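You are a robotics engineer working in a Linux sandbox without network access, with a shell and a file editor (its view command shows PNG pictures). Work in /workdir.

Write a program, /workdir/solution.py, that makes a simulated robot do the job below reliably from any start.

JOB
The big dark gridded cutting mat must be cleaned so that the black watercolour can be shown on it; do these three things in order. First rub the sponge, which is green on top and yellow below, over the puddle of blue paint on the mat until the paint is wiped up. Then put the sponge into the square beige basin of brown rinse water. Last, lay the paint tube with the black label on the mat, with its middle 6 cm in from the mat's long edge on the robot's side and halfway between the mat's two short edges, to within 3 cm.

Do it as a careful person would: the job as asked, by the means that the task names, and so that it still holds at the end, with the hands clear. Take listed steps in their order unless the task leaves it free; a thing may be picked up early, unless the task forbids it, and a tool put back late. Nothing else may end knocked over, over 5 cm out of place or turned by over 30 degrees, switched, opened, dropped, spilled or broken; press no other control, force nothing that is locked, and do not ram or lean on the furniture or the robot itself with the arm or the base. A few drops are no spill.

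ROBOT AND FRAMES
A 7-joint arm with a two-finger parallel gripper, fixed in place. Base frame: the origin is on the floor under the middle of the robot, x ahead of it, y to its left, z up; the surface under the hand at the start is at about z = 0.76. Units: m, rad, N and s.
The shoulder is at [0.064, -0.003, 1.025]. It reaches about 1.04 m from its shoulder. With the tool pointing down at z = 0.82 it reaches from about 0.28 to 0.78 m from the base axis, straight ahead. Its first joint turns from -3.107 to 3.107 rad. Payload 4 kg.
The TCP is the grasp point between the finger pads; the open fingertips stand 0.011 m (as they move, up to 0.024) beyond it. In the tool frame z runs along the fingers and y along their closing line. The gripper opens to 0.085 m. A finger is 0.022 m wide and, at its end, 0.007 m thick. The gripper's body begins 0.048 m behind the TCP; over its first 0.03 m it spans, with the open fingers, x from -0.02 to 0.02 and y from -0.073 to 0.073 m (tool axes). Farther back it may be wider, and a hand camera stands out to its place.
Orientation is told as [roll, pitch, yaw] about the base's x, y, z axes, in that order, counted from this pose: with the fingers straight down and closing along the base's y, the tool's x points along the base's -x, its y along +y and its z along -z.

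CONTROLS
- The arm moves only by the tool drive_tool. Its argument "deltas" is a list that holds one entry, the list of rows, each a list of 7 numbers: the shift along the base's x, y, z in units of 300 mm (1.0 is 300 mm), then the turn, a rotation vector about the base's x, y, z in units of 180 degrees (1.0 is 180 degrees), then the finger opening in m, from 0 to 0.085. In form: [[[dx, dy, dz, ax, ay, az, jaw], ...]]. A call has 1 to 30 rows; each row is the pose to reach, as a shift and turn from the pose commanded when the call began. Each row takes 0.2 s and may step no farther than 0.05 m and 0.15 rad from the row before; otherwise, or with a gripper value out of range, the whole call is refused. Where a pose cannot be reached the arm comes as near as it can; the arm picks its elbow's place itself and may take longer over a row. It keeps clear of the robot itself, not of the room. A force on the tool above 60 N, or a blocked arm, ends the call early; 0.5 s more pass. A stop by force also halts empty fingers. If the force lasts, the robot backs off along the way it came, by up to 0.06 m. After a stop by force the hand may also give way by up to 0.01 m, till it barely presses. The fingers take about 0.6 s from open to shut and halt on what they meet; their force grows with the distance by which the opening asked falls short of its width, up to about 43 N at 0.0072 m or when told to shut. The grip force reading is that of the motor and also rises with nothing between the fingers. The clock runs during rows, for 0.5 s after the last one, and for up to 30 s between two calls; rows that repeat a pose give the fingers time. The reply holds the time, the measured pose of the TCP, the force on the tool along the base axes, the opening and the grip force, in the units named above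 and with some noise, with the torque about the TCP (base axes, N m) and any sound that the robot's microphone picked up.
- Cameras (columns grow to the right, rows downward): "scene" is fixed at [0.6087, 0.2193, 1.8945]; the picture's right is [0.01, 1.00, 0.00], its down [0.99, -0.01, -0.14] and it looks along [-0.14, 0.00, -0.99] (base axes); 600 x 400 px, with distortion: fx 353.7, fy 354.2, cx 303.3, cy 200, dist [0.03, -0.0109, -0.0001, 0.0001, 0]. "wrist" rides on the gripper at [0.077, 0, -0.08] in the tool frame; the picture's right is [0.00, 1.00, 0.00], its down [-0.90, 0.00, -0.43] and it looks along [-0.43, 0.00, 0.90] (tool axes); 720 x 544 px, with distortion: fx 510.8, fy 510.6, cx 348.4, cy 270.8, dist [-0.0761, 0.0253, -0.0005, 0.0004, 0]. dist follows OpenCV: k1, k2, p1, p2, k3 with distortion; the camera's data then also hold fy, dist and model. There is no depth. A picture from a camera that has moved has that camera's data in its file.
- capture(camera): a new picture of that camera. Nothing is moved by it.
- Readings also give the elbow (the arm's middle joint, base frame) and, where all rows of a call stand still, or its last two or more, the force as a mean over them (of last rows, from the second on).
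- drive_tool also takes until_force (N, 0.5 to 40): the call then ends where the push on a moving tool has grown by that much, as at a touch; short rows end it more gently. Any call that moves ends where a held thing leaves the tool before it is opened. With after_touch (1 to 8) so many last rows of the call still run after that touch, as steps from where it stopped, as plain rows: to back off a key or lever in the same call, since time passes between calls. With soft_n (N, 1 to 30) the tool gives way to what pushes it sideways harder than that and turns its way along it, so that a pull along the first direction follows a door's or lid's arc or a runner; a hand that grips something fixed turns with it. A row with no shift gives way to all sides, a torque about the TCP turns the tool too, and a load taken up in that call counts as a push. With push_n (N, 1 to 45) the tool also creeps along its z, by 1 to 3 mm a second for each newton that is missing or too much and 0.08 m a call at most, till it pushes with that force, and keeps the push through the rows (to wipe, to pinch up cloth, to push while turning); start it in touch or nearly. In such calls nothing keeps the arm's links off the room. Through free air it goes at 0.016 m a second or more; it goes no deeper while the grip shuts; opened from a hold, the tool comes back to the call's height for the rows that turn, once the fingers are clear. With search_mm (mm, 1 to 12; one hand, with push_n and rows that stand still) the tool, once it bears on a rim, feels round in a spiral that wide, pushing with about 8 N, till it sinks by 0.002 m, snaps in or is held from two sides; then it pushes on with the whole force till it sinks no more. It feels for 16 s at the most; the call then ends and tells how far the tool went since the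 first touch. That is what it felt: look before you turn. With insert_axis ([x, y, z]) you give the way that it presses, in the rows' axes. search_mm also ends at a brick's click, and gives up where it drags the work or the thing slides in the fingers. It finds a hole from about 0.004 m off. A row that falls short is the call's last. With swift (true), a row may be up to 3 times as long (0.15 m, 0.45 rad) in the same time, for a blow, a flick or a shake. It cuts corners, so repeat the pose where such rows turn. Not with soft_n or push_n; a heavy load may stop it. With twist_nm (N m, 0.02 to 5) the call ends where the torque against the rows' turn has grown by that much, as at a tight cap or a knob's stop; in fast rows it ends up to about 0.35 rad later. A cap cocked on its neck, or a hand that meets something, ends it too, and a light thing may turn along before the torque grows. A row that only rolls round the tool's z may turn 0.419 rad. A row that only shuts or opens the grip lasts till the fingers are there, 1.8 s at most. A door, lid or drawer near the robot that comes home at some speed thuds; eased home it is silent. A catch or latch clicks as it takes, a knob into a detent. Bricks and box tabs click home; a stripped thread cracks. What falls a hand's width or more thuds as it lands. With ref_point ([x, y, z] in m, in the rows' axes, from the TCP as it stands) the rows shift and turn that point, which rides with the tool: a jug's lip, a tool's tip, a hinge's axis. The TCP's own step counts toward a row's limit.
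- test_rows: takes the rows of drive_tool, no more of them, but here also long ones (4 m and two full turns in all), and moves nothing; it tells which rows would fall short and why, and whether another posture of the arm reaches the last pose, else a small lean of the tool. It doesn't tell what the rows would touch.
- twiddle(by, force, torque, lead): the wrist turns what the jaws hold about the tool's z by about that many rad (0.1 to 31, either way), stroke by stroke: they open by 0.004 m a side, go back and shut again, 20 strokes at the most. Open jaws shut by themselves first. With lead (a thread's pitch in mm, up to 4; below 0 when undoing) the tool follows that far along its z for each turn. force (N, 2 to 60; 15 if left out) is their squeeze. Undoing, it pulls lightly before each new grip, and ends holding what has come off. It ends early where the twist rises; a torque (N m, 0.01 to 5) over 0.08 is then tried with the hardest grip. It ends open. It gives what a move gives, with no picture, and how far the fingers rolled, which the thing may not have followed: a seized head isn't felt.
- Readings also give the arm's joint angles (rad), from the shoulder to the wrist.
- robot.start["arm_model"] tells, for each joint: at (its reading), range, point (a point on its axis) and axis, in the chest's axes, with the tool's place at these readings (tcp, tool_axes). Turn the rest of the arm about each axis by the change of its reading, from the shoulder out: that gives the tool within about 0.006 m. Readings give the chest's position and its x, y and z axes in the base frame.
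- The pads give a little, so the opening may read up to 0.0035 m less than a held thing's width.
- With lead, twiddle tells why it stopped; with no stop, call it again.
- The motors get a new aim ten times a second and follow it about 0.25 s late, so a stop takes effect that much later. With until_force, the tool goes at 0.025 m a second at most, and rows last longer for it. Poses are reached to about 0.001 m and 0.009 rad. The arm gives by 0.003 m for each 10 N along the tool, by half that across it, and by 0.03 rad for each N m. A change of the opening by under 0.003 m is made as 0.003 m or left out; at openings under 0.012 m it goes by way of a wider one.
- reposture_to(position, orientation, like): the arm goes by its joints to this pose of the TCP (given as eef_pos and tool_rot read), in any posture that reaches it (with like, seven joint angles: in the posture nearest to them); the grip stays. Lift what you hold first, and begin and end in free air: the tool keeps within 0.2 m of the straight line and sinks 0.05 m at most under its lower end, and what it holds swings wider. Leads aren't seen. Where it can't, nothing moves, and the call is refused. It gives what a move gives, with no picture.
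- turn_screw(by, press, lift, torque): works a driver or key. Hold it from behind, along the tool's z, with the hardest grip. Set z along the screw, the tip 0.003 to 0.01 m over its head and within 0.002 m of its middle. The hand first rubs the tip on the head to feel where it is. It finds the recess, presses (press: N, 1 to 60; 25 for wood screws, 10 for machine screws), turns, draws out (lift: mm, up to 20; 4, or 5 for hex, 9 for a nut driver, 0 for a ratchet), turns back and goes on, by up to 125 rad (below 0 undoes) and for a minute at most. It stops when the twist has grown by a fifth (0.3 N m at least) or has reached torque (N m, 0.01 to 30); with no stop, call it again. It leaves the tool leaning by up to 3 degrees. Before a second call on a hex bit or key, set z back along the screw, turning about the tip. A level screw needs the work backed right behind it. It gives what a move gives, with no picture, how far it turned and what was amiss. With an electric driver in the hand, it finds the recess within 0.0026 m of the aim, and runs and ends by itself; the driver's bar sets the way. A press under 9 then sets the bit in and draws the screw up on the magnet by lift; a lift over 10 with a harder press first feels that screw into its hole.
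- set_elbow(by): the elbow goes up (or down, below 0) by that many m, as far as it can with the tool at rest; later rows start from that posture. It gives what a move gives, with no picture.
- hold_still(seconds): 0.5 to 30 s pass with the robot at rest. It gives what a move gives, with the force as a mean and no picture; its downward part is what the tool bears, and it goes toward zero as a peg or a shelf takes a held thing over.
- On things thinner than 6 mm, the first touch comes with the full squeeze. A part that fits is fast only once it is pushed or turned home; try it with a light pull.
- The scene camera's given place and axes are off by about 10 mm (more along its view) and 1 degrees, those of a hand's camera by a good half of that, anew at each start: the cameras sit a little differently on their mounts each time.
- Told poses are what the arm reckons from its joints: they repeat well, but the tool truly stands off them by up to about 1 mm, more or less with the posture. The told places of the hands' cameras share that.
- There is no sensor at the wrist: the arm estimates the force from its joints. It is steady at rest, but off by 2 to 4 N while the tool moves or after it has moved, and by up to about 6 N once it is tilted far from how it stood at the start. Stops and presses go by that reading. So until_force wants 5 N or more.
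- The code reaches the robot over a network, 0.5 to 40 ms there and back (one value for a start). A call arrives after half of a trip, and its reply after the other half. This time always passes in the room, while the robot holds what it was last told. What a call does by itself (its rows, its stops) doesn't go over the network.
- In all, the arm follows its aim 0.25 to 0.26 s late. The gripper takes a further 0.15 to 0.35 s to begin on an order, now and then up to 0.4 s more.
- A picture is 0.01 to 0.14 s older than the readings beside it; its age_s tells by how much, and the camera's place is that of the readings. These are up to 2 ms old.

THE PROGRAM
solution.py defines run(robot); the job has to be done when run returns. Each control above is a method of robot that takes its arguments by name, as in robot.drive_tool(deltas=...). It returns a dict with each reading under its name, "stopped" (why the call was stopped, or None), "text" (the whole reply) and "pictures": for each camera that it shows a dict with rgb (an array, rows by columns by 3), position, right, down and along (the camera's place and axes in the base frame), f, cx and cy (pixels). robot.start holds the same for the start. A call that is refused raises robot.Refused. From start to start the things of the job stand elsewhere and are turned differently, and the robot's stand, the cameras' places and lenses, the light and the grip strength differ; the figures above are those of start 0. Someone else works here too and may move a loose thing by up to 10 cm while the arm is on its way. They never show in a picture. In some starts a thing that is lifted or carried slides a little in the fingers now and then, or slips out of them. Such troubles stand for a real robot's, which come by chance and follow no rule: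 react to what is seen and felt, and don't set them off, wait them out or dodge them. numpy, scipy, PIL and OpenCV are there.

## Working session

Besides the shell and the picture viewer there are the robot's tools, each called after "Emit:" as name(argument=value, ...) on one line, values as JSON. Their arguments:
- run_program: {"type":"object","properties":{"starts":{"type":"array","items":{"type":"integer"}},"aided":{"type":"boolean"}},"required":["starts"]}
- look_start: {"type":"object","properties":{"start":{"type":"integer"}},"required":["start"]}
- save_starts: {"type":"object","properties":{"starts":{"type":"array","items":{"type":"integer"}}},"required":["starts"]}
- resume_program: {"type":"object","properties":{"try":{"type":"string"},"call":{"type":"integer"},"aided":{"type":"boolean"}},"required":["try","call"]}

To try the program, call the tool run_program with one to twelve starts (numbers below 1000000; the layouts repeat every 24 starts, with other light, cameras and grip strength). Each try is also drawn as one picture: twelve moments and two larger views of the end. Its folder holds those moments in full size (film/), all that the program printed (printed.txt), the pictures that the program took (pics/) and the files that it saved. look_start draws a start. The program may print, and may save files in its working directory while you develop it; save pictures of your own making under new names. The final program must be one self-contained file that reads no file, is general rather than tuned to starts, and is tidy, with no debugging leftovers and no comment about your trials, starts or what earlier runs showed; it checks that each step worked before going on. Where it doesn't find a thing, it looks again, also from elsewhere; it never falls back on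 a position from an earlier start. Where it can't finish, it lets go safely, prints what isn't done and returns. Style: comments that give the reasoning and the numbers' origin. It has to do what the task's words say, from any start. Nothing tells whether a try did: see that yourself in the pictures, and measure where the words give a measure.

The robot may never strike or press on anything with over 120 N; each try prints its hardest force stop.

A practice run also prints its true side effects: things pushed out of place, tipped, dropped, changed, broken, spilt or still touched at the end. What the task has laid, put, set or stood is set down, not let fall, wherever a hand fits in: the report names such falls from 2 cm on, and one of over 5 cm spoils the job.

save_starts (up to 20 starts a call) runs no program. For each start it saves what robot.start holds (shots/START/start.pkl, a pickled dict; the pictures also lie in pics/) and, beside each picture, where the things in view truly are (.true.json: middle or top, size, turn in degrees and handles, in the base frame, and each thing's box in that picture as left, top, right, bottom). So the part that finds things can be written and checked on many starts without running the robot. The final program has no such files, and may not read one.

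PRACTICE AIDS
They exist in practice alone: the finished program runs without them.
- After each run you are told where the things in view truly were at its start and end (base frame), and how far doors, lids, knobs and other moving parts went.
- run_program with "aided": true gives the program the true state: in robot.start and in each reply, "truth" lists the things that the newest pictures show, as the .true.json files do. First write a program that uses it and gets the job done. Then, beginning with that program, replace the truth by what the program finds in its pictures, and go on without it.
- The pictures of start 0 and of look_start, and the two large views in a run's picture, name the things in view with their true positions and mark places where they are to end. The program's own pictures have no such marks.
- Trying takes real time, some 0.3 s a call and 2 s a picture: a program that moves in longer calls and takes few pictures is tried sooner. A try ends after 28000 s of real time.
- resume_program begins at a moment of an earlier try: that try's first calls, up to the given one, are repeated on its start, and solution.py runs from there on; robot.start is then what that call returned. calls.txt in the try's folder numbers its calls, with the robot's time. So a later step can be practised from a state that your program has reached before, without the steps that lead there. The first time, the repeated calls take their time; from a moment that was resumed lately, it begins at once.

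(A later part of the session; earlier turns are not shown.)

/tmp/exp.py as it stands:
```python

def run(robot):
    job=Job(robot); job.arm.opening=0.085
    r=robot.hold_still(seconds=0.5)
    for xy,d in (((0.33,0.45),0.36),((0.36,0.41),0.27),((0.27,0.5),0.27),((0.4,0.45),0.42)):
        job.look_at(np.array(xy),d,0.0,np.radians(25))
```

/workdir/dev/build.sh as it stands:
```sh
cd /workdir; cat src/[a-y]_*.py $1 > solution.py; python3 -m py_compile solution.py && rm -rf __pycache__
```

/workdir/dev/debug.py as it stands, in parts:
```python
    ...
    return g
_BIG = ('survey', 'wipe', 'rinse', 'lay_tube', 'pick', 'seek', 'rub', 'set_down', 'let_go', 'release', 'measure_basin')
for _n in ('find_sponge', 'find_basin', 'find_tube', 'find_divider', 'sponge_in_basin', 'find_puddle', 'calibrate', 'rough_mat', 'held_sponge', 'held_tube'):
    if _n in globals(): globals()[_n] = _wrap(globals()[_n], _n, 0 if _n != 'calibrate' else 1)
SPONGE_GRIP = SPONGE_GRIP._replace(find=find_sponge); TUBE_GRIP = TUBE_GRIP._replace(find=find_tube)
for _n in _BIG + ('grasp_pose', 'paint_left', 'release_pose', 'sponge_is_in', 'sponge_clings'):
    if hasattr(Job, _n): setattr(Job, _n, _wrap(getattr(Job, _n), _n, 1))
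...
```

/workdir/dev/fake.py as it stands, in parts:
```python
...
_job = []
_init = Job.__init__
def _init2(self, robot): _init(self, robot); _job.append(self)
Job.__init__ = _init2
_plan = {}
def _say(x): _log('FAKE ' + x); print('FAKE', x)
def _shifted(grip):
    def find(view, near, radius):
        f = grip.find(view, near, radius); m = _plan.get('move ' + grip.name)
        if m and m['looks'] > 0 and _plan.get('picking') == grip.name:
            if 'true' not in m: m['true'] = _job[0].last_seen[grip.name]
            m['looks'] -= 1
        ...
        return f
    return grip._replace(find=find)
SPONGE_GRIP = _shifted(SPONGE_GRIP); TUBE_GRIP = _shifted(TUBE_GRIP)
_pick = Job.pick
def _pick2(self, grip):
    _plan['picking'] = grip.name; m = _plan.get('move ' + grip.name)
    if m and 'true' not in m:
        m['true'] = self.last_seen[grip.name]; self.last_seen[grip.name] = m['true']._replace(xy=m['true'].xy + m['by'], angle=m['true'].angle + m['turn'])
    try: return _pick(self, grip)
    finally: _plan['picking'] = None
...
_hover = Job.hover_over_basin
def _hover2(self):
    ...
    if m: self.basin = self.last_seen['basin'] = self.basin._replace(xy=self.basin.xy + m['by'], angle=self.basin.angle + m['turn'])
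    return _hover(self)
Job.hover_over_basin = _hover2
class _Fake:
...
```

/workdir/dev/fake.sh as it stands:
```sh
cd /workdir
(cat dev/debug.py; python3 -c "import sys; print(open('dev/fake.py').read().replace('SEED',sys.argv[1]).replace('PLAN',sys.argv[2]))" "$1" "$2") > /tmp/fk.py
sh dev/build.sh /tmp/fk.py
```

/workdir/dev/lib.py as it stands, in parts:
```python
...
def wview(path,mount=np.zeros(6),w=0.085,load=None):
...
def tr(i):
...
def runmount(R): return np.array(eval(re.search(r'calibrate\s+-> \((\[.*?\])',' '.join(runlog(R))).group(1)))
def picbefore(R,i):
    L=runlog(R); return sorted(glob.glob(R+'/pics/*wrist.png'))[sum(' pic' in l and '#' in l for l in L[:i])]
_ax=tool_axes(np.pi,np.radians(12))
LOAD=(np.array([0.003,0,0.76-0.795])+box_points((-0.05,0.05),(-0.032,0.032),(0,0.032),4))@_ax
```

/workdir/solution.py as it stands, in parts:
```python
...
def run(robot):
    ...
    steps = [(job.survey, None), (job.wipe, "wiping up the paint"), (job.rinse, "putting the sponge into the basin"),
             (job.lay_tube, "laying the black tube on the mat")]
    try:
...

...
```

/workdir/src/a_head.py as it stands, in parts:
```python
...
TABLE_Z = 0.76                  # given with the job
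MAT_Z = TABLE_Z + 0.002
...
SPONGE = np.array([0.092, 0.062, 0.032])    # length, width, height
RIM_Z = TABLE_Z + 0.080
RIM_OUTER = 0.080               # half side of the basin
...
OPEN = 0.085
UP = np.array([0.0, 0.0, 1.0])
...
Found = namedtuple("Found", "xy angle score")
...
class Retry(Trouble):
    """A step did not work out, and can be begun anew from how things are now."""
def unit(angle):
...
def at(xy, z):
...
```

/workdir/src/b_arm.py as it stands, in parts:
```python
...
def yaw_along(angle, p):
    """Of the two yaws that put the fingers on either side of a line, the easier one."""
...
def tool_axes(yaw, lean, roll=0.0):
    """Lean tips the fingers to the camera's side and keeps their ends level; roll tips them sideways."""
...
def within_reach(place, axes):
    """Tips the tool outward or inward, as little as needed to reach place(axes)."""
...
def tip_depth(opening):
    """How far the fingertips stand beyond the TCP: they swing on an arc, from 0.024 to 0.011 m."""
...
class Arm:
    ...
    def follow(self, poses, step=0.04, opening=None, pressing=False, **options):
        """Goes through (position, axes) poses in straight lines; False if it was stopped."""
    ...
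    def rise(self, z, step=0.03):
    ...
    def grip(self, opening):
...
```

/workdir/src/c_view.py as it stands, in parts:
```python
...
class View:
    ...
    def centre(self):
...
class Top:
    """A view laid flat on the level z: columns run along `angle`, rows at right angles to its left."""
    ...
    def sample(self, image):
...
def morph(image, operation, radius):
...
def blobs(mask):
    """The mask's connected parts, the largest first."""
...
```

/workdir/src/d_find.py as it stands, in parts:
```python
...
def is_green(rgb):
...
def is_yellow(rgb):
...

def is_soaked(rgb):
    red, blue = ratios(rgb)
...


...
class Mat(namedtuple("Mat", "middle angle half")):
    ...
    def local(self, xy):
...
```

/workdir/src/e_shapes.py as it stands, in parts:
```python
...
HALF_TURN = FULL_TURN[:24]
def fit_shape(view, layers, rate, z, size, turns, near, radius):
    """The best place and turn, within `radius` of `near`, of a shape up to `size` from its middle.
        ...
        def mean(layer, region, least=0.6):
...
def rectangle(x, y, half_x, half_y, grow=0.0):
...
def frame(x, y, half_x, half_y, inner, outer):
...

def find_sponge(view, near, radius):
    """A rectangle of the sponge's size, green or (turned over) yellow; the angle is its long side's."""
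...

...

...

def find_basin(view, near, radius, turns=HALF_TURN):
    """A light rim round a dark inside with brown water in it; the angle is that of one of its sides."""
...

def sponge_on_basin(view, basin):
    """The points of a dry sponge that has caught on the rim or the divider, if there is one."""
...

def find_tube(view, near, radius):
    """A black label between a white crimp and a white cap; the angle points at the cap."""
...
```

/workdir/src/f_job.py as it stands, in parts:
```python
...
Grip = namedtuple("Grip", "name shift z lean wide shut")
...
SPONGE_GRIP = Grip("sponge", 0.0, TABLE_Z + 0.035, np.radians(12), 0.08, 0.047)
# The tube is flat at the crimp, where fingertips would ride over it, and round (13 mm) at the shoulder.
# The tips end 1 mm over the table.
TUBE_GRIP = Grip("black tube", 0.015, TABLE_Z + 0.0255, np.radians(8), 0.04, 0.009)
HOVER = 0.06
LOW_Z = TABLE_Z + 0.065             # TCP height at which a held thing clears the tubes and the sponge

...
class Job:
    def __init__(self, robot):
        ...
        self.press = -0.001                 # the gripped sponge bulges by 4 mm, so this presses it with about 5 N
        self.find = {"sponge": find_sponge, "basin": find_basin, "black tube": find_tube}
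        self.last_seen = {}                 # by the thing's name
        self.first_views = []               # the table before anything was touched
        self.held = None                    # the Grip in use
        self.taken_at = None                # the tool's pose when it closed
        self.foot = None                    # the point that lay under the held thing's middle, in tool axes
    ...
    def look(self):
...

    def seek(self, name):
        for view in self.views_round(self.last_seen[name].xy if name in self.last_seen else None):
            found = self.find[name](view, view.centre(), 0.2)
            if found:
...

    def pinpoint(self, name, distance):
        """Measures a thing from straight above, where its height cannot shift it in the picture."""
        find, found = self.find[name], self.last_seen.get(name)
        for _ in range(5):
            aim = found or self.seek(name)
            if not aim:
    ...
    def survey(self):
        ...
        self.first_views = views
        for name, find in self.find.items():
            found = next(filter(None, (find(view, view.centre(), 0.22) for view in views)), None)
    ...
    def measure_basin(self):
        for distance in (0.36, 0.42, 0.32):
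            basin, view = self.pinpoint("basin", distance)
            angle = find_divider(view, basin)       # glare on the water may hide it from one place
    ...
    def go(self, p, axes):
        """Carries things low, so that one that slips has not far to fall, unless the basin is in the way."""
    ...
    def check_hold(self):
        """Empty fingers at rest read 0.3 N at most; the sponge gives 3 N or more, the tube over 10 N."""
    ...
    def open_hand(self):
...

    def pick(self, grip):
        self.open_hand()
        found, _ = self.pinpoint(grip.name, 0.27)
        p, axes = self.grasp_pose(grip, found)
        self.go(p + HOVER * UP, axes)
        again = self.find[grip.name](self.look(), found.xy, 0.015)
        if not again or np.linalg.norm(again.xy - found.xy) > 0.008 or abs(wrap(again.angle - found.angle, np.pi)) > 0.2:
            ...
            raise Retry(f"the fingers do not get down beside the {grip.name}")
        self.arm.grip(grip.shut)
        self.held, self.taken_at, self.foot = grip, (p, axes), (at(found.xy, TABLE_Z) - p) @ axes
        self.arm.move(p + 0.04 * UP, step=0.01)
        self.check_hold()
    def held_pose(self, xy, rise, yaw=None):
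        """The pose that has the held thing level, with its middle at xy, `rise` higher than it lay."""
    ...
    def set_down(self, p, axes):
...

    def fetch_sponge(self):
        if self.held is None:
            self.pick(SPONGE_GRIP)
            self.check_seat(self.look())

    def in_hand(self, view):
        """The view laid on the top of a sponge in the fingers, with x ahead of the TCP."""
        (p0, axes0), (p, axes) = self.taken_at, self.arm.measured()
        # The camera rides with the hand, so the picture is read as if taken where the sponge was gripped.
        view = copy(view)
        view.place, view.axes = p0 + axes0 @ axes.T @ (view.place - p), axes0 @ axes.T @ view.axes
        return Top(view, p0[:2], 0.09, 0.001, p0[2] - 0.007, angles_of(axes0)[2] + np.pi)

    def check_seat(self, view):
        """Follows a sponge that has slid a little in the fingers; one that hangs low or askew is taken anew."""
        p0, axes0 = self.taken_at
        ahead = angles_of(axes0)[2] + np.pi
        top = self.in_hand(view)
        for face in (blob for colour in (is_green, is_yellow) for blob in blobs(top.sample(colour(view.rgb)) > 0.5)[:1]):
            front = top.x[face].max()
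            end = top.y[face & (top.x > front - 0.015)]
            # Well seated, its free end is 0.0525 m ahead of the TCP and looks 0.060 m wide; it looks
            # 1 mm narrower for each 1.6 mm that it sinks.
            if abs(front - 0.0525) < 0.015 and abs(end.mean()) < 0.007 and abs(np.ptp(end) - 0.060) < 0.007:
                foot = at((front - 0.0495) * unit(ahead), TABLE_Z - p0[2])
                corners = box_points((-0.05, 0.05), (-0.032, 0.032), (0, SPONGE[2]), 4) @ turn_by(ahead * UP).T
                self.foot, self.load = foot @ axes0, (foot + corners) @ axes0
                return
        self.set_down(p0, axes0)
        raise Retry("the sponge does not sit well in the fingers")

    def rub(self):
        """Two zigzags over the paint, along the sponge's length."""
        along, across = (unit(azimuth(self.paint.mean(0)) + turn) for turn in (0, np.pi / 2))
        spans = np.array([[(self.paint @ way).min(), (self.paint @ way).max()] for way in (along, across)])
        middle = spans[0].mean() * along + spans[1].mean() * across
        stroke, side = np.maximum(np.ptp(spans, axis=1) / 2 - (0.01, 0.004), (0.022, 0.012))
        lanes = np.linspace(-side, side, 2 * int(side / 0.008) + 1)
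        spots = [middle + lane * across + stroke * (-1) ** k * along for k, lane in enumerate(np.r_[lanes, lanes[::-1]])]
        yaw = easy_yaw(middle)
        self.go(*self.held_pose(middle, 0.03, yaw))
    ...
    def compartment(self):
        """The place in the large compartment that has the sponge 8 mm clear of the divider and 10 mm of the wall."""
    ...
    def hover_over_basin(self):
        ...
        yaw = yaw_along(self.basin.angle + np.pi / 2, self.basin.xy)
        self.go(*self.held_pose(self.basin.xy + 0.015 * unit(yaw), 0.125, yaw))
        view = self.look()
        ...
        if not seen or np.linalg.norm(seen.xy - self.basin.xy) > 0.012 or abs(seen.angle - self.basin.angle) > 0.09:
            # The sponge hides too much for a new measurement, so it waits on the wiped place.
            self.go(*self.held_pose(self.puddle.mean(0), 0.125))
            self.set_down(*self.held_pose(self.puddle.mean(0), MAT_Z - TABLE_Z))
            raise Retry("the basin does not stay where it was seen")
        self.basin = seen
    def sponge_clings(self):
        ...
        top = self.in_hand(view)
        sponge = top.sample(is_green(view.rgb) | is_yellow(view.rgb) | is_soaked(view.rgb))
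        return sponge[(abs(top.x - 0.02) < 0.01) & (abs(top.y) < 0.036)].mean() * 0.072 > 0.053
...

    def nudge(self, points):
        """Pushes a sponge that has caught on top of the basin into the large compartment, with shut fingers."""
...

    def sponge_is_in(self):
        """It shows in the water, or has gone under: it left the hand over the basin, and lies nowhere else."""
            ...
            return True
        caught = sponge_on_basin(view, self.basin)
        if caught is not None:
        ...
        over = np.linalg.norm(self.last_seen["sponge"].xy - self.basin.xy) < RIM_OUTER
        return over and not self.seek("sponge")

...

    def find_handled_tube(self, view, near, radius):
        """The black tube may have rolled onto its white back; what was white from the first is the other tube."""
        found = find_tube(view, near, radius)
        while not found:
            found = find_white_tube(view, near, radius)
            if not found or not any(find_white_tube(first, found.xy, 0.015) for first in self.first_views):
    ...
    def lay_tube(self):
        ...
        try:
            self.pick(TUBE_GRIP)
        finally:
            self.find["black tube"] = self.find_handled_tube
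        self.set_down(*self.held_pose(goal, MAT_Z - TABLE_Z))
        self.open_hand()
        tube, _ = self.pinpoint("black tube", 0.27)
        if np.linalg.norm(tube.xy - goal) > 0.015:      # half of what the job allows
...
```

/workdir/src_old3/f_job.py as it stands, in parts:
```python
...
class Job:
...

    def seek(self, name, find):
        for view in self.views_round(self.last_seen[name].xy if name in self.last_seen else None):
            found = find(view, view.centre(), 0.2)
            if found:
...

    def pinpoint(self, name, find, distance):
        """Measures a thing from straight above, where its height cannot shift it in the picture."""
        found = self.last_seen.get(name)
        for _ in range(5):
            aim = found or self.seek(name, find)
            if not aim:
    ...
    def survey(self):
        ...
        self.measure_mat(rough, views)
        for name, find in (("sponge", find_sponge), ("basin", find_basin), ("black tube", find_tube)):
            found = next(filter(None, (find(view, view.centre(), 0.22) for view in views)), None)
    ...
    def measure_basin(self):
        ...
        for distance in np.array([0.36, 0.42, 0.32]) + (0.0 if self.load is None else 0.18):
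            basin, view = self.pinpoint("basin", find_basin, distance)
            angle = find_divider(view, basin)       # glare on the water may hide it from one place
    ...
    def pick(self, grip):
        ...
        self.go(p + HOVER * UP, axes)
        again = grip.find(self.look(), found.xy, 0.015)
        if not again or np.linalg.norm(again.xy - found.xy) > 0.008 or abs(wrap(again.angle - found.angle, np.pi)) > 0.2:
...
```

```bash
cd /workdir && python3 - <<'E'
def sub(f,a,b,n=1):
    s=open(f).read(); assert s.count(a)>=1,(f,a); assert n==0 or s.count(a)==n,(f,a,s.count(a)); open(f,'w').write(s.replace(a,b))
F='src/f_job.py'
sub(F,'''        try:
            self.pick(TUBE_GRIP)
        finally:
            self.find["black tube"] = self.find_handled_tube
''','''        self.pick(TUBE_GRIP)
''')
sub(F,'"black tube": find_tube}','"black tube": self.find_black_tube}')
sub(F,'''        self.held = None                    # the Grip in use
''','''        self.handled = set()                # names of the things that have been gripped
        self.held = None                    # the Grip in use
''')
sub(F,'''        self.arm.grip(grip.shut)
''','''        self.arm.grip(grip.shut)
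        self.handled.add(grip.name)
''')
sub(F,'''    def find_handled_tube(self, view, near, radius):
        """The black tube may have rolled onto its white back; what was white from the first is the other tube."""
        found = find_tube(view, near, radius)
        while not found:
''','''    def find_black_tube(self, view, near, radius):
        """Once handled, it may have rolled onto its white back; what was white from the first is the other tube."""
        found = find_tube(view, near, radius)
        while not found and "black tube" in self.handled:
''')
sub('dev/debug.py',"SPONGE_GRIP = SPONGE_GRIP._replace(find=find_sponge); TUBE_GRIP = TUBE_GRIP._replace(find=find_tube)\n","")
sub('dev/debug.py',"'held_sponge', 'held_tube')","'find_white_tube', 'sponge_on_basin')")
sub('dev/debug.py',"'release', 'measure_basin')","'release', 'measure_basin', 'nudge')")
sub('dev/fake.py',"def _init2(self, robot): _init(self, robot); _job.append(self)","""def _init2(self, robot):
    _init(self, robot); _job.append(self)
    for g in (SPONGE_GRIP, TUBE_GRIP): self.find[g.name] = _shifted(g, self.find[g.name])""")
sub('dev/fake.py',"def _shifted(grip):","def _shifted(grip, finder):")
sub('dev/fake.py',"f = grip.find(view, near, radius)","f = finder(view, near, radius)")
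sub('dev/fake.py',"""    return grip._replace(find=find)
SPONGE_GRIP = _shifted(SPONGE_GRIP); TUBE_GRIP = _shifted(TUBE_GRIP)
""","    return find\n")
E
grep -h -A1 "seat foot" runs/026*/log.txt runs/023*/log.txt | grep find_basin | sed 's/.*-> //' | tr '\n' ' '; cat dev/exp2.sh; grep -n "#4[0-9] \|#5[0-2] " runs/027_start74/log.txt | cut -c1-150; sed -n 1,3p runs/027_start74/calls.txt; grep -n "Mat\|calibrate" runs/027_start74/log.txt
```

```text
F(0.4929 0.1802 141 s1.11)  [0.9s] F(0.7020 0.1454 136 s1.02)  [1.1s] F(0.7570 0.0805 61 s0.98)  [1.2s] F(0.6736 0.1423 -21 s1.08)  [0.9s] F(0.4921 0.1265 12 s1.17)  [1.1s] F(0.5916 0.0753 70 s1.06)  [1.0s] F(0.5750 0.2114 43 s1.12)  [0.9s] F(0.6082 0.0826 -93 s1.13)  [1.1s] F(0.5053 0.0627 -152 s0.95)  [0.6s] F(0.6805 0.1724 -132 s1.05)  [0.7s] F(0.6482 -0.0161 123 s1.04)  [0.9s] F(0.5310 0.1434 177 s1.07)  [1.1s] F(0.5345 0.1391 87 s1.08)  [1.0s] F(0.5345 0.1384 86 s1.11)  [0.6s] F(0.5338 0.1384 86 s1.09)  [1.0s] F(0.5354 0.1384 87 s1.10)  [0.6s] F(0.5340 0.1384 87 s1.09)  [0.6s] F(0.5354 0.1384 87 s1.11)  [0.6s] F(0.5340 0.1384 87 s1.11)  [0.6s] F(0.5340 0.1384 87 s1.07)  [0.6s] F(0.5340 0.1391 87 s1.07)  [0.7s] F(0.5333 0.1384 87 s1.08)  [0.5s] F(0.6008 0.0790 94 s1.23)  [1.2s] F(0.5835 0.1809 142 s1.09)  [0.9s] F(0.4885 0.1770 50 s1.11)  [1.1s] F(0.7024 0.1462 136 s1.08)  [0.9s] F(0.7558 0.0855 152 s0.98)  [1.1s] F(0.6681 0.1424 69 s1.06)  [0.7s] F(0.6681 0.1417 69 s1.07)  [0.8s] F(0.4914 0.1214 102 s1.14)  [0.9s] cd /workdir
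cat > /tmp/exp.py <<P

def run(robot):
    off=-0.0235; z=0.854; opens=[0.085]; roll=10; lean=12; rises=[0.012,0.03]
    $1
    arm=Arm(robot); arm.opening=0.047
    def T(): return {t['name']:t for t in arm.reading['truth']}
    def show(tag):
        t=T(); b=t['brush basin']; a=np.radians(b['yaw']); d=np.array(t['sponge']['centre'])-b['centre']
        print(tag, 'z%.3f'%arm.reading['eef_pos'][2], arm.reading['ft_force'], arm.reading['grip_width'], arm.reading['finger_force'], 'sp %.3f %.3f %.3f'%(d[:2]@unit(a),d[:2]@unit(a+np.pi/2),t['sponge']['centre'][2]), b['centre'][:2], b['yaw'], [l for l in arm.reading['text'].split('\\\\n') if 'ound' in l] or '')
    arm.reading=robot.hold_still(seconds=0.5); arm.p,arm.axes=arm.measured()
    b=T()['brush basin']; a=np.radians(b['yaw'])
    xy=np.array(b['centre'][:2])+off*unit(a); yaw=yaw_along(a+np.pi/2,xy); xy=xy+0.003*unit(yaw)
    axes=tool_axes(yaw,np.radians(lean))
    R=turn_by(np.radians(roll)*at(unit(a+np.pi/2),0)); axes=R@axes; xy=xy-(R@[0,0,-0.025])[:2]
    arm.move(at(xy,0.9),axes)
    arm.move(at(xy,z),step=0.008); show('down')
    for w in opens:
        arm.grip(w); show('open')
    robot.capture(camera='wrist')
    for r in rises:
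        arm.rise(z+r,0.006); show('up')
P
sh dev/build.sh /tmp/exp.py
72:  #40 drive(15) t82 [0.7754, 0.1525, 0.9208] F[0.1, 0.3, -2.0] w0.0849/0.1 {sponge [0.77, 0.288, 0.778] 0.794}
74:  #41 drive(3) t84 [0.7753, 0.1519, 0.9205] F[0.9, -0.2, -2.1] w0.0468/0.0
77:  #42 drive(3) t86 [0.7752, 0.1518, 0.9204] F[0.8, -0.2, -2.2] w0.0849/0.1
79:    #43 drive(13) t90 [0.7731, 0.1138, 1.0161] F[1.4, -0.7, -0.9] w0.0849/0.1
80:    #44 pic
83:    #45 drive(2) t93 [0.74, 0.0507, 1.0147] F[3.3, 1.1, -1.7] w0.0849/0.0
84:    #46 pic
90:    #47 drive(7) t96 [0.7645, 0.1506, 1.0175] F[1.1, -0.4, 0.6] w0.0849/0.0
91:    #48 pic
93:    #49 drive(9) t99 [0.7462, 0.1419, 1.0758] F[1.3, 1.6, -0.9] w0.0849/0.2
94:    #50 pic
96:    #51 drive(16) t103 [0.7449, 0.1507, 1.0751] F[1.7, 1.5, -0.9] w0.0849/0.1
97:    #52 pic
1 7.8 s reposture_to
2 8.5 s drive_tool
3 8.5 s capture
8:  rough_mat  -> Mat(0.5442 0.4473 45.66 h0.450)  [1.6s]
20:  calibrate  -> ([-0.0021, -0.0009, -0.0066, 0.0045, 0.0051, 0.0099], 821)  [2.2s]
```

```bash
cd /workdir && sh dev/fake.sh 1 "_plan.update({'move sponge': move(), 'move black tube': move(), 'move basin': move(), 'slip sponge': g.uniform(0.02,1.0), 'slip black tube': g.uniform(0.01,0.2)})" && wc -l solution.py
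```

```text
1193 solution.py
```

Emit:
run_program(starts=[72,74,76,77,78,79], aided=true)

```text
start 72: the program ran to its end; ended at 214 s after 121 calls; force stops 0; side effects: none; picture: runs/032_start72/film.png
truly, at the start (base frame, m): sponge middle [0.403, 0.352, 0.776]; brush basin middle [0.493, 0.179, 0.8], turned 140.0 degrees; black paint tube middle [0.316, 0.429, 0.764], turned -45.0 degrees; cutting mat top [0.601, 0.531, 0.762], turned -45.0 degrees
truly, at the end (base frame, m): sponge middle [0.509, 0.165, 0.79]; brush basin middle [0.493, 0.179, 0.8], turned 140.0 degrees; black paint tube middle [0.503, 0.435, 0.766], turned -47.0 degrees; cutting mat top [0.601, 0.531, 0.762], turned -45.0 degrees; tube cap middle [0.529, 0.459, 0.77], turned -47.0 degrees; white paint tube middle [0.249, 0.507, 0.764], turned -25.0 degrees; dotted tape patch middle [0.726, 0.679, 0.762], turned -45.0 degrees; dotted tape strip middle [0.802, 0.586, 0.762], turned -45.0 degrees; watercolour set lid middle [0.82, 0.219, 0.779], turned to -0.0 degrees (shut 0.0, open 184.0); pocket watercolour set middle [0.82, 0.22, 0.768], turned -41.0 degrees
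truly, parts that move: watercolour set lid turns from 0 (shut) to 184 (open) degrees: -0 at the start, -0 to -0 on the way, -0 at the end
FAKE move sponge ([0.0284, 0.019], -0.2467, 0)
FAKE move black tube ([-0.0585, -0.0344], -0.2217, 0)
FAKE move basin ([-0.0391, 0.0084], 0.1695, 2)
FAKE slip sponge 0.36
FAKE slip black tube 0.18
FAKE slip sponge at [0.3809, 0.4387, 0.8666]
retry: paint_left the sponge does not stay in the fingers
retry: rinse the basin does not stay where it was seen
FAKE slip black tube at [0.5157, 0.4452, 0.8228]
retry: set_down the black tube does not stay in the fingers
Done: paint wiped up, sponge in the basin, black tube on the mat.

start 74: the program ran to its end; ended at 238 s after 104 calls; force stops 0; side effects: none; picture: runs/032_start74/film.png
truly, at the start (base frame, m): sponge middle [0.42, 0.275, 0.776]; brush basin middle [0.757, 0.08, 0.8], turned 61.0 degrees; black paint tube middle [0.387, 0.5, 0.764], turned -45.0 degrees; cutting mat top [0.672, 0.601, 0.762], turned -45.0 degrees
truly, at the end (base frame, m): sponge middle [0.758, 0.211, 0.793]; brush basin middle [0.757, 0.08, 0.8], turned 61.0 degrees; black paint tube middle [0.576, 0.505, 0.766], turned 135.0 degrees; cutting mat top [0.672, 0.601, 0.762], turned -45.0 degrees; tube cap middle [0.602, 0.531, 0.77], turned 135.0 degrees; white paint tube middle [0.319, 0.578, 0.764], turned -25.0 degrees; dotted tape patch middle [0.797, 0.75, 0.762], turned -45.0 degrees; dotted tape strip middle [0.873, 0.657, 0.762], turned -45.0 degrees; watercolour set lid middle [0.891, 0.29, 0.779], turned to -0.0 degrees (shut 0.0, open 184.0)
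truly, parts that move: watercolour set lid turns from 0 (shut) to 184 (open) degrees: -0 at the start, -0 to -0 on the way, -0 at the end
FAKE move sponge ([0.0173, 0.0149], 0.2809, 0)
FAKE move black tube ([-0.0422, -0.027], 0.0193, 1)
FAKE move basin ([0.0347, 0.0619], -0.0066, 0)
FAKE slip sponge 1.00
FAKE slip black tube 0.05
FAKE slip sponge at [0.7746, 0.1513, 0.9201]
retry: rinse the sponge does not stay in the fingers
retry: pick the black tube does not stay where it was seen
FAKE slip black tube at [0.5483, 0.5148, 0.8246]
retry: set_down the black tube does not stay in the fingers
Done: paint wiped up, sponge in the basin, black tube on the mat.

start 76: the program ran to its end; ended at 306 s after 143 calls; force stops 0; side effects: none; picture: runs/032_start76/film.png
truly, at the start (base frame, m): sponge middle [0.325, 0.323, 0.776]; brush basin middle [0.493, 0.128, 0.8], turned 12.0 degrees; black paint tube middle [0.316, 0.429, 0.764], turned -45.0 degrees; cutting mat top [0.601, 0.531, 0.762], turned -45.0 degrees; tube cap middle [0.341, 0.455, 0.768], turned -45.0 degrees
truly, at the end (base frame, m): sponge middle [0.471, 0.123, 0.79]; brush basin middle [0.493, 0.128, 0.8], turned 12.0 degrees; black paint tube middle [0.504, 0.433, 0.766], turned 134.0 degrees; cutting mat top [0.601, 0.531, 0.762], turned -45.0 degrees; tube cap middle [0.53, 0.458, 0.77], turned 134.0 degrees; tube cap middle [0.264, 0.54, 0.768], turned -25.0 degrees; white paint tube middle [0.249, 0.507, 0.764], turned -25.0 degrees; dotted tape patch middle [0.726, 0.679, 0.762], turned -45.0 degrees; dotted tape strip middle [0.802, 0.586, 0.762], turned -45.0 degrees; watercolour set lid middle [0.82, 0.219, 0.779], turned to -0.0 degrees (shut 0.0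, open 184.0); pocket watercolour set middle [0.82, 0.22, 0.768], turned -41.0 degrees
truly, parts that move: watercolour set lid turns from 0 (shut) to 184 (open) degrees: -0 at the start, -0 to -0 on the way, -0 at the end
FAKE move sponge ([-0.0336, 0.0785], 0.3823, 2)
FAKE move black tube ([-0.0053, -0.0893], 0.2512, 2)
FAKE move basin ([-0.0276, 0.0851], -0.2933, 0)
FAKE slip sponge 0.41
FAKE slip black tube 0.11
retry: pick the sponge does not stay in the fingers
FAKE slip sponge at [0.3558, 0.4012, 0.8667]
retry: paint_left the sponge does not stay in the fingers
retry: rinse the basin does not stay where it was seen
retry: pick the black tube does not stay in the fingers
FAKE slip black tube at [0.4762, 0.4438, 0.8255]
retry: set_down the black tube does not stay in the fingers
Done: paint wiped up, sponge in the basin, black tube on the mat.

start 77: the program ran to its end; ended at 108 s after 59 calls; force stops 0; side effects: none; picture: runs/032_start77/film.png
truly, at the start (base frame, m): sponge middle [0.464, 0.289, 0.776]; brush basin middle [0.591, 0.075, 0.8], turned 70.0 degrees; black paint tube middle [0.351, 0.394, 0.764], turned -45.0 degrees; cutting mat top [0.636, 0.495, 0.762], turned -45.0 degrees; white paint tube middle [0.284, 0.472, 0.764], turned -25.0 degrees; tube cap middle [0.299, 0.505, 0.768], turned -25.0 degrees; tube cap middle [0.377, 0.419, 0.768], turned -45.0 degrees
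truly, at the end (base frame, m): sponge middle [0.607, 0.092, 0.836]; brush basin middle [0.591, 0.075, 0.8], turned 70.0 degrees; black paint tube middle [0.351, 0.394, 0.764], turned -45.0 degrees; cutting mat top [0.636, 0.495, 0.762], turned -45.0 degrees; watercolour set lid middle [0.855, 0.184, 0.779], turned to -0.0 degrees (shut 0.0, open 184.0); pocket watercolour set middle [0.856, 0.184, 0.768], turned -41.0 degrees; empty half pan middle [0.905, 0.078, 0.767], turned -63.0 degrees; empty half pan middle [0.94, 0.114, 0.767], turned -33.0 degrees
truly, parts that move: watercolour set lid turns from 0 (shut) to 184 (open) degrees: -0 at the start, -0 to -0 on the way, -0 at the end
FAKE move sponge ([-0.0592, -0.0193], 0.0644, 2)
FAKE move black tube ([0.0844, 0.0014], 0.3607, 1)
FAKE move basin ([0.0259, 0.0377], 0.1390, 2)
FAKE slip sponge 0.83
FAKE slip black tube 0.13
retry: pick the sponge does not stay in the fingers
FAKE slip sponge at [0.6002, 0.1168, 0.9196]
retry: rinse the sponge does not stay in the fingers
retry: measure_basin the basin's divider cannot be made out
Stopped, as the basin's divider cannot be made out. Not done: putting the sponge into the basin, laying the black tube on the mat.

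start 78: the program ran to its end; ended at 259 s after 128 calls; force stops 0; side effects: none; picture: runs/032_start78/film.png
truly, at the start (base frame, m): sponge middle [0.368, 0.22, 0.776]; brush basin middle [0.576, 0.211, 0.8], turned 44.0 degrees; black paint tube middle [0.387, 0.429, 0.764], turned -45.0 degrees; cutting mat top [0.672, 0.531, 0.762], turned -45.0 degrees
truly, at the end (base frame, m): sponge middle [0.56, 0.195, 0.79]; brush basin middle [0.576, 0.211, 0.8], turned 44.0 degrees; black paint tube middle [0.574, 0.434, 0.766], turned 131.0 degrees; cutting mat top [0.672, 0.531, 0.762], turned -45.0 degrees; tube cap middle [0.601, 0.458, 0.77], turned 131.0 degrees; tube cap middle [0.335, 0.54, 0.768], turned -25.0 degrees; white paint tube middle [0.32, 0.507, 0.764], turned -25.0 degrees; dotted tape patch middle [0.797, 0.679, 0.762], turned -45.0 degrees; dotted tape strip middle [0.873, 0.586, 0.762], turned -45.0 degrees; watercolour set lid middle [0.891, 0.219, 0.779], turned to -0.0 degrees (shut 0.0, open 184.0)
truly, parts that move: watercolour set lid turns from 0 (shut) to 184 (open) degrees: -0 at the start, -0 to -0 on the way, -0 at the end
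FAKE move sponge ([-0.0524, 0.0364], -0.1970, 0)
FAKE move black tube ([0.0057, -0.071], 0.2289, 0)
FAKE move basin ([-0.005, 0.0257], -0.0037, 1)
FAKE slip sponge 0.09
FAKE slip black tube 0.12
FAKE slip sponge at [0.4484, 0.3926, 0.8281]
retry: rub the sponge does not stay in the fingers
retry: wipe paint is left on the mat
retry: rinse the basin does not stay where it was seen
FAKE slip black tube at [0.588, 0.4422, 0.8223]
retry: set_down the black tube does not stay in the fingers
Done: paint wiped up, sponge in the basin, black tube on the mat.

start 79: the program ran to its end; ended at 184 s after 102 calls; force stops 0; side effects: none; picture: runs/032_start79/film.png
truly, at the start (base frame, m): sponge middle [0.25, 0.303, 0.776]; brush basin middle [0.61, 0.083, 0.8], turned -93.0 degrees; black paint tube middle [0.316, 0.429, 0.764], turned -45.0 degrees; cutting mat top [0.601, 0.53, 0.762], turned -45.0 degrees; white paint tube middle [0.249, 0.507, 0.764], turned -25.0 degrees; tube cap middle [0.264, 0.54, 0.768], turned -25.0 degrees
truly, at the end (base frame, m): sponge middle [0.611, 0.104, 0.79]; brush basin middle [0.61, 0.083, 0.8], turned -93.0 degrees; black paint tube middle [0.506, 0.435, 0.766], turned -47.0 degrees; cutting mat top [0.601, 0.53, 0.762], turned -45.0 degrees; tube cap middle [0.532, 0.46, 0.77], turned -47.0 degrees; tube cap middle [0.264, 0.54, 0.768], turned -25.0 degrees; white paint tube middle [0.249, 0.507, 0.764], turned -25.0 degrees; dotted tape patch middle [0.727, 0.679, 0.762], turned -45.0 degrees; dotted tape strip middle [0.803, 0.586, 0.762], turned -45.0 degrees; watercolour set lid middle [0.82, 0.219, 0.779], turned to -0.0 degrees (shut 0.0, open 184.0); pocket watercolour set middle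 [0.82, 0.219, 0.768], turned -41.0 degrees
truly, parts that move: watercolour set lid turns from 0 (shut) to 184 (open) degrees: -0 at the start, -0 to -0 on the way, -0 at the end
FAKE move sponge ([0.0867, -0.0052], 0.4602, 0)
FAKE move black tube ([0.0845, 0.0493], -0.0634, 1)
FAKE move basin ([0.0574, 0.0269], 0.2261, 0)
FAKE slip sponge 0.81
FAKE slip black tube 0.05
FAKE slip sponge at [0.6106, 0.1684, 0.9124]
retry: rinse the sponge does not stay in the fingers
retry: pick the black tube does not stay where it was seen
FAKE slip black tube at [0.4784, 0.4433, 0.8251]
retry: set_down the black tube does not stay in the fingers
Done: paint wiped up, sponge in the basin, black tube on the mat.
```

```bash
cd /workdir/dev && python3 pk.py "032_start74:@FAKE slip sponge at+0" "032_start74:@FAKE slip sponge at+1" "032_start74:@FAKE slip sponge at+2" 032_start77:-1 "032_start76:@FAKE slip black tube at+0" "032_start78:@FAKE slip black tube at+0"; grep -h "find_white" ../runs/032*/log.txt | cut -c1-130 | head -30
```

```text
    find_white_tube [0.5477, 0.5146] 0.0500 -> None  [1.7s]
    find_white_tube [0.5477, 0.5146] 0.1300 -> None  [3.0s]
      find_white_tube [0.5488, 0.5181] 0.2000 -> F(0.4238 0.4899 53 s0.55)  [8.1s]
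      find_white_tube [0.4238, 0.4899] 0.0150 -> None  [1.3s]
      find_white_tube [0.4238, 0.4899] 0.0150 -> None  [1.7s]
      find_white_tube [0.4238, 0.4899] 0.0150 -> None  [1.3s]
      find_white_tube [0.4238, 0.4899] 0.0150 -> None  [1.4s]
      find_white_tube [0.4238, 0.4899] 0.0150 -> None  [1.3s]
    find_white_tube [0.4238, 0.4899] 0.0500 -> F(0.4238 0.4880 50 s0.63)  [1.7s]
    find_white_tube [0.4238, 0.488] 0.0150 -> None  [1.2s]
    find_white_tube [0.4238, 0.488] 0.0150 -> None  [1.3s]
    find_white_tube [0.4238, 0.488] 0.0150 -> None  [1.4s]
    find_white_tube [0.4238, 0.488] 0.0150 -> None  [1.6s]
    find_white_tube [0.4238, 0.488] 0.0150 -> None  [1.5s]
    find_white_tube [0.4238, 0.488] 0.0150 -> F(0.4224 0.4887 54 s0.65)  [1.5s]
    find_white_tube [0.4224, 0.4887] 0.0150 -> None  [1.5s]
    find_white_tube [0.4224, 0.4887] 0.0150 -> None  [1.4s]
    find_white_tube [0.4224, 0.4887] 0.0150 -> None  [1.5s]
    find_white_tube [0.4224, 0.4887] 0.0150 -> None  [1.5s]
    find_white_tube [0.4224, 0.4887] 0.0150 -> None  [1.5s]
  find_white_tube [0.5767, 0.5062] 0.0500 -> F(0.5748 0.5081 46 s1.69)  [1.9s]
  find_white_tube [0.5748, 0.5081] 0.0150 -> None  [1.5s]
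  find_white_tube [0.5748, 0.5081] 0.0150 -> None  [1.7s]
  find_white_tube [0.5748, 0.5081] 0.0150 -> None  [1.5s]
  find_white_tube [0.5748, 0.5081] 0.0150 -> None  [1.1s]
  find_white_tube [0.5748, 0.5081] 0.0150 -> None  [1.0s]
    find_white_tube [0.3194, 0.352] 0.0500 -> None  [2.0s]
    find_white_tube [0.4762, 0.4438] 0.0500 -> None  [1.6s]
    find_white_tube [0.4762, 0.4438] 0.1300 -> None  [2.3s]
      find_white_tube [0.4738, 0.4447] 0.2000 -> None  [7.4s]
```

View /workdir/dev/m1.png

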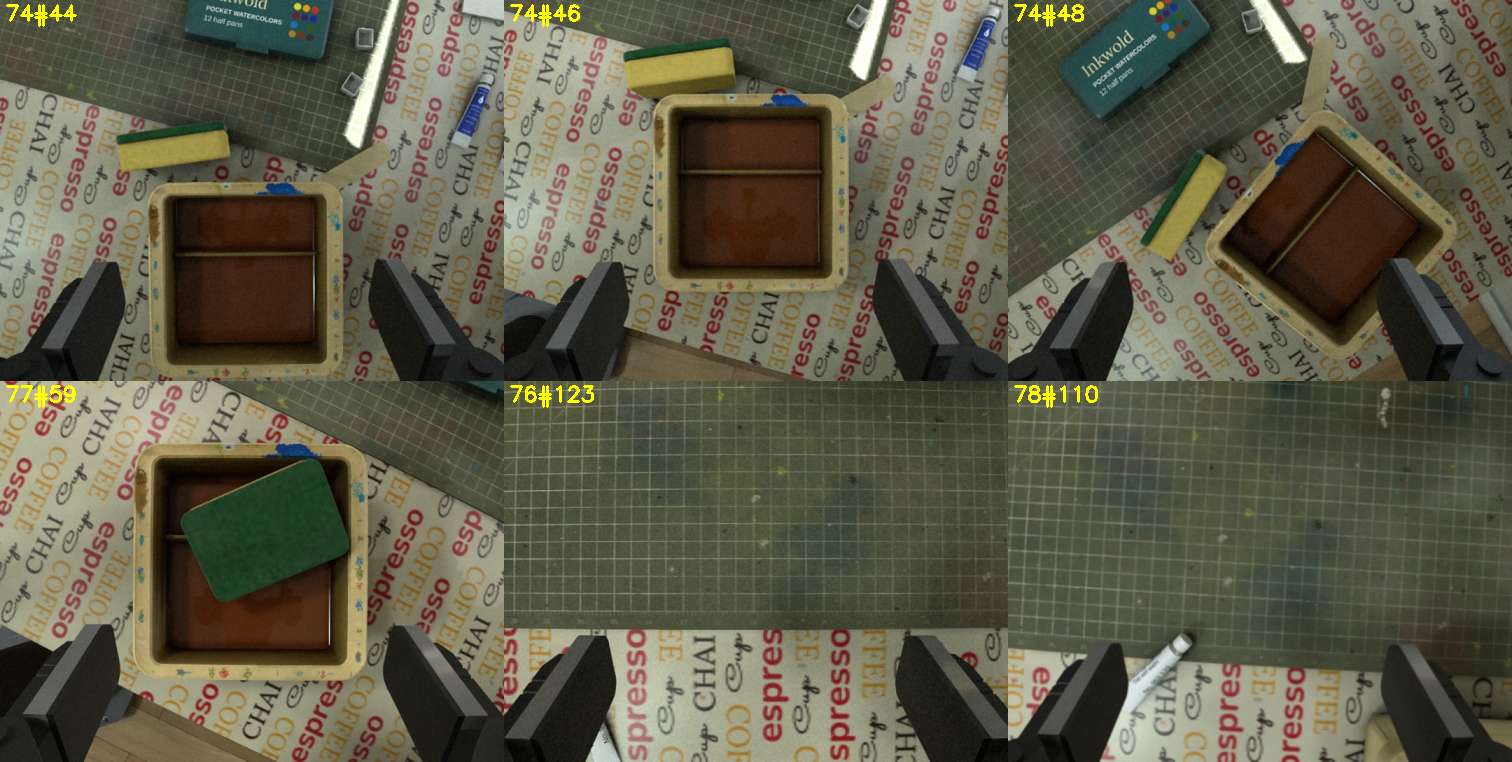

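```bash
cd /workdir && python3 - <<'E'
def sub(f,a,b,n=1):
    s=open(f).read(); assert s.count(a)>=1,(f,a); assert n==0 or s.count(a)==n,(f,a,s.count(a)); open(f,'w').write(s.replace(a,b))
def between(f,a,b,new):
    s=open(f).read(); i=s.index(a); j=s.index(b,i); open(f,'w').write(s[:i]+new+s[j:])
D,Ee,F='src/d_find.py','src/e_shapes.py','src/f_job.py'
sub(D,'''def is_soaked(rgb):''','''def is_sponge(rgb):
    return is_green(rgb) | is_yellow(rgb)


def is_soaked(rgb):''')
between(Ee,'def find_sponge(','def find_basin(','''def find_sponge(view, near, radius, size=SPONGE, colours=(is_green, is_yellow)):
    """A rectangle of the sponge's size, green or (turned over) yellow; the angle is its long side's."""
    half = size[:2] / 2

    def rate(x, y, mean):
        return mean(0, rectangle(x, y, *half), 0.7) - mean(0, frame(x, y, *half, 0, 0.008), 0.5)

    for colour in colours:
        found = fit_shape(view, [colour(view.rgb)], rate, TABLE_Z + size[2], 0.068, HALF_TURN, near, radius)
        if found.score > 0.78:
            return found
    return None


def find_standing_sponge(view, near, radius):
    return find_sponge(view, near, radius, SPONGE[[0, 2, 1]], [is_sponge])


def find_fallen_sponge(view, near, radius):
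    """A patch of the sponge's colours, however it lies; the angle is that of its length."""
    top = Top(view, near, radius + SPONGE[0], 0.001, TABLE_Z + SPONGE[1])
    coloured = (top.sample(is_sponge(view.rgb)) > 0.5) & top.seen
    for patch in blobs(morph(coloured, cv2.MORPH_OPEN, 10)):        # opened to rub out the basin's yellowish walls
        points = top.xy[patch]
        if len(points) * 1e-6 > 0.6 * SPONGE[0] * SPONGE[2] and np.linalg.norm(points.mean(0) - near) < radius:
            way = np.linalg.eigh(np.cov(points.T))[1][:, 1]
            return Found(points.mean(0), np.arctan2(way[1], way[0]), 1.0)
    return None


''')
between(Ee,'def sponge_on_basin(','def find_tube(','')
sub(F,'''        self.find = {"sponge": find_sponge, "basin": find_basin, "black tube": self.find_black_tube}
''','')
sub(F,"def seek(self, name):","def seek(self, name, find):")
sub(F,"self.find[name](view, view.centre(), 0.2)","find(view, view.centre(), 0.2)")
sub(F,"def pinpoint(self, name, distance):","def pinpoint(self, name, find, distance):")
sub(F,"        find, found = self.find[name], self.last_seen.get(name)\n","        found = self.last_seen.get(name)\n")
sub(F,"self.seek(name)","self.seek(name, find)")
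sub(F,"in self.find.items():",'in (("sponge", find_sponge), ("basin", find_basin), ("black tube", find_tube)):')
sub(F,'self.pinpoint("basin", distance)','self.pinpoint("basin", find_basin, distance)')
sub(F,"def pick(self, grip):","def pick(self, grip, find):")
sub(F,"self.pinpoint(grip.name, 0.27)","self.pinpoint(grip.name, find, 0.27)")
sub(F,"self.find[grip.name](self.look()","find(self.look()")
sub(F,"self.pick(TUBE_GRIP)","self.pick(TUBE_GRIP, self.find_black_tube)")
sub(F,'self.pinpoint("black tube", 0.27)','self.pinpoint("black tube", self.find_black_tube, 0.27)')
sub(F,"is_green(view.rgb) | is_yellow(view.rgb) | is_soaked","is_sponge(view.rgb) | is_soaked")
sub(F,'''# The tube is flat at the crimp''','''STANDING_GRIP = Grip("sponge", 0.0, TABLE_Z + 0.062, np.radians(12), 0.06, 0.022)
# The tube is flat at the crimp''')
between(F,'    def nudge(','    def sponge_is_in(','')
between(F,'''        caught = sponge_on_basin''','''        over = ''','')
sub(F,'self.seek("sponge")','self.seek("sponge", find_fallen_sponge)')
sub(F,'''            self.go(*self.held_pose(self.puddle.mean(0), 0.125))
            self.set_down(*self.held_pose(self.puddle.mean(0), MAT_Z - TABLE_Z))
''','''            self.park_sponge()
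''')
sub(F,"# The sponge hides too much for a new measurement, so it waits on the wiped place.\n            self.park_sponge()","self.park_sponge()      # it hides too much for a new measurement")
sub(F,"self.go(*self.held_pose(self.basin.xy + 0.015 * unit(yaw), 0.125, yaw))","self.go(*self.held_pose(self.basin.xy + 0.015 * unit(yaw), OVER_BASIN, yaw))")
sub(F,"LOW_Z = TABLE_Z + 0.065 ","OVER_BASIN = 0.125                  # lift of a held sponge at which the hand camera sees the rim round it\nLOW_Z = TABLE_Z + 0.065 ")
between(F,'    def fetch_sponge(','    def in_hand(','''    def fetch_sponge(self):
        if self.held is None:
            if "sponge" in self.handled:
                self.right_sponge()
            self.pick(SPONGE_GRIP, find_sponge)
            self.check_seat(self.look())

    def park_sponge(self):
        """Carries the sponge high to the puddle's place, which is known to be free, and sets it down."""
        p, axes = self.held_pose(self.puddle.mean(0), OVER_BASIN)
        self.arm.rise(p[2])
        self.go(p, axes)
        self.set_down(*self.held_pose(self.puddle.mean(0), MAT_Z - TABLE_Z))

    def right_sponge(self):
        """A sponge that has fallen may have caught on top of the basin, or stand on its long edge."""
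        self.open_hand()
        patch, view = self.pinpoint("sponge", find_fallen_sponge, 0.3)
        if np.linalg.norm(patch.xy - self.basin.xy) < RIM_OUTER + 0.01:
            heading = np.arctan2(*(self.compartment() - patch.xy)[::-1])
            # The fingers come down beyond the sponge's half diagonal, and stay above the rim.
            self.nudge(patch.xy - 0.075 * unit(heading), self.compartment() - 0.02 * unit(heading), RIM_Z + 0.005)
            raise Retry("the sponge has caught on top of the basin")
        if not find_sponge(view, patch.xy, 0.03):
            self.pick(STANDING_GRIP, find_standing_sponge)
            self.park_sponge()
            parked = self.last_seen["sponge"]
            across = unit(parked.angle + np.pi / 2)
            self.nudge(parked.xy - 0.045 * across, parked.xy + 0.015 * across, TABLE_Z + 0.9 * SPONGE[1])
            raise Retry("the sponge does not lie flat")

    def nudge(self, start, end, z):
        """Pushes lightly with the tips of the shut fingers, at the height z."""
        axes = tool_axes(yaw_along(np.arctan2(*(end - start)[::-1]), start), 0.0)
        poses = [within_reach(lambda axes: at(xy, z) - tip_depth(0.0) * axes[:, 2], axes) for xy in (start, end)]
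        self.arm.grip(0.0)
        self.go(poses[0][0] + HOVER * UP, poses[0][1])
        self.arm.follow(poses, step=0.005, until_force=8)

''')
sub('dev/debug.py',"'find_white_tube', 'sponge_on_basin')","'find_white_tube', 'find_fallen_sponge')")
sub('dev/debug.py',"'nudge')","'nudge', 'right_sponge')")
sub('dev/fake.py',"""    _init(self, robot); _job.append(self)
    for g in (SPONGE_GRIP, TUBE_GRIP): self.find[g.name] = _shifted(g, self.find[g.name])""","    _init(self, robot); _job.append(self)")
sub('dev/fake.py',"def _pick2(self, grip):","def _pick2(self, grip, find):")
sub('dev/fake.py',"_pick(self, grip)","_pick(self, grip, _shifted(grip, find))")
sub('dev/fake.py',"    return _hover(self)\n","""    d = _plan.pop('drop', None)
    if d:
        yaw = yaw_along(self.basin.angle + np.pi / 2, self.basin.xy)
        self.go(*self.held_pose(self.basin.xy + d['by'], 0.115, yaw + d['turn'])); _say('drop now')
        self.arm.grip(OPEN); self.arm.grip(0.047); self.check_hold()
    return _hover(self)
""")
E
cat > dev/t_fall.py <<'E'
from lib import *
from multiprocessing import Pool
cv2.setNumThreads(1)
def one(R):
    s=int(R.split('start')[-1]); out=[]
    P=sorted(glob.glob(R+'/pics/*wrist.png'))
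    for k in list(range(1,9))+[-4,-3,-1]:
        v=wview(P[k],runmount(R)); top=Top(v,v.centre(),0.3,0.001,0.822)
        c=morph((top.sample(is_sponge(v.rgb))>0.5)&top.seen,cv2.MORPH_OPEN,10)
        for b in blobs(c):
            xy=top.xy[b].mean(0); d=np.linalg.norm(xy-tr(s)['sponge'].xy)
            if d>0.05 or k<0: out.append('%d:%d@%s'%(k,b.sum(),np.round(tr(s)['mat'].local(xy),2)))
    return s,out
with Pool(2) as p:
    for o in p.imap(one,sorted(glob.glob('/workdir/runs/026*'))+sorted(glob.glob('/workdir/runs/032*'))): print(o)
E
cd dev && python3 t_fall.py
```

```text
(1008, [])
(1009, [])
(1010, ['5:929@[ 0.01 -0.19]'])
(1011, ['5:1835@[-0.07 -0.11]'])
(1012, [])
(1013, [])
(500022, ['2:1574@[-0.05 -0.2 ]'])
(500023, [])
(500024, [])
(500025, ['4:488@[-0.1 -0.1]'])
(500026, ['2:545@[ 0.   -0.22]', '5:382@[ 0.13 -0.21]'])
(500027, [])
(72, [])
(74, [])
(76, [])
(77, ['-4:6810@[-0.27 -0.12]', '-3:7100@[-0.27 -0.11]', '-1:7376@[-0.27 -0.11]'])
(78, [])
(79, [])
```

```bash
cd /workdir && sh dev/fake.sh 2 "_plan.update({'drop': dict(by=g.uniform(0.0, 0.11) * unit(g.uniform(0, 7)), turn=g.uniform(-0.6, 0.6))})" && sed -i 's/(job.lay_tube, "laying the black tube on the mat")\]/]/' solution.py && python3 -m py_compile solution.py
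```

```text
(no output)
```

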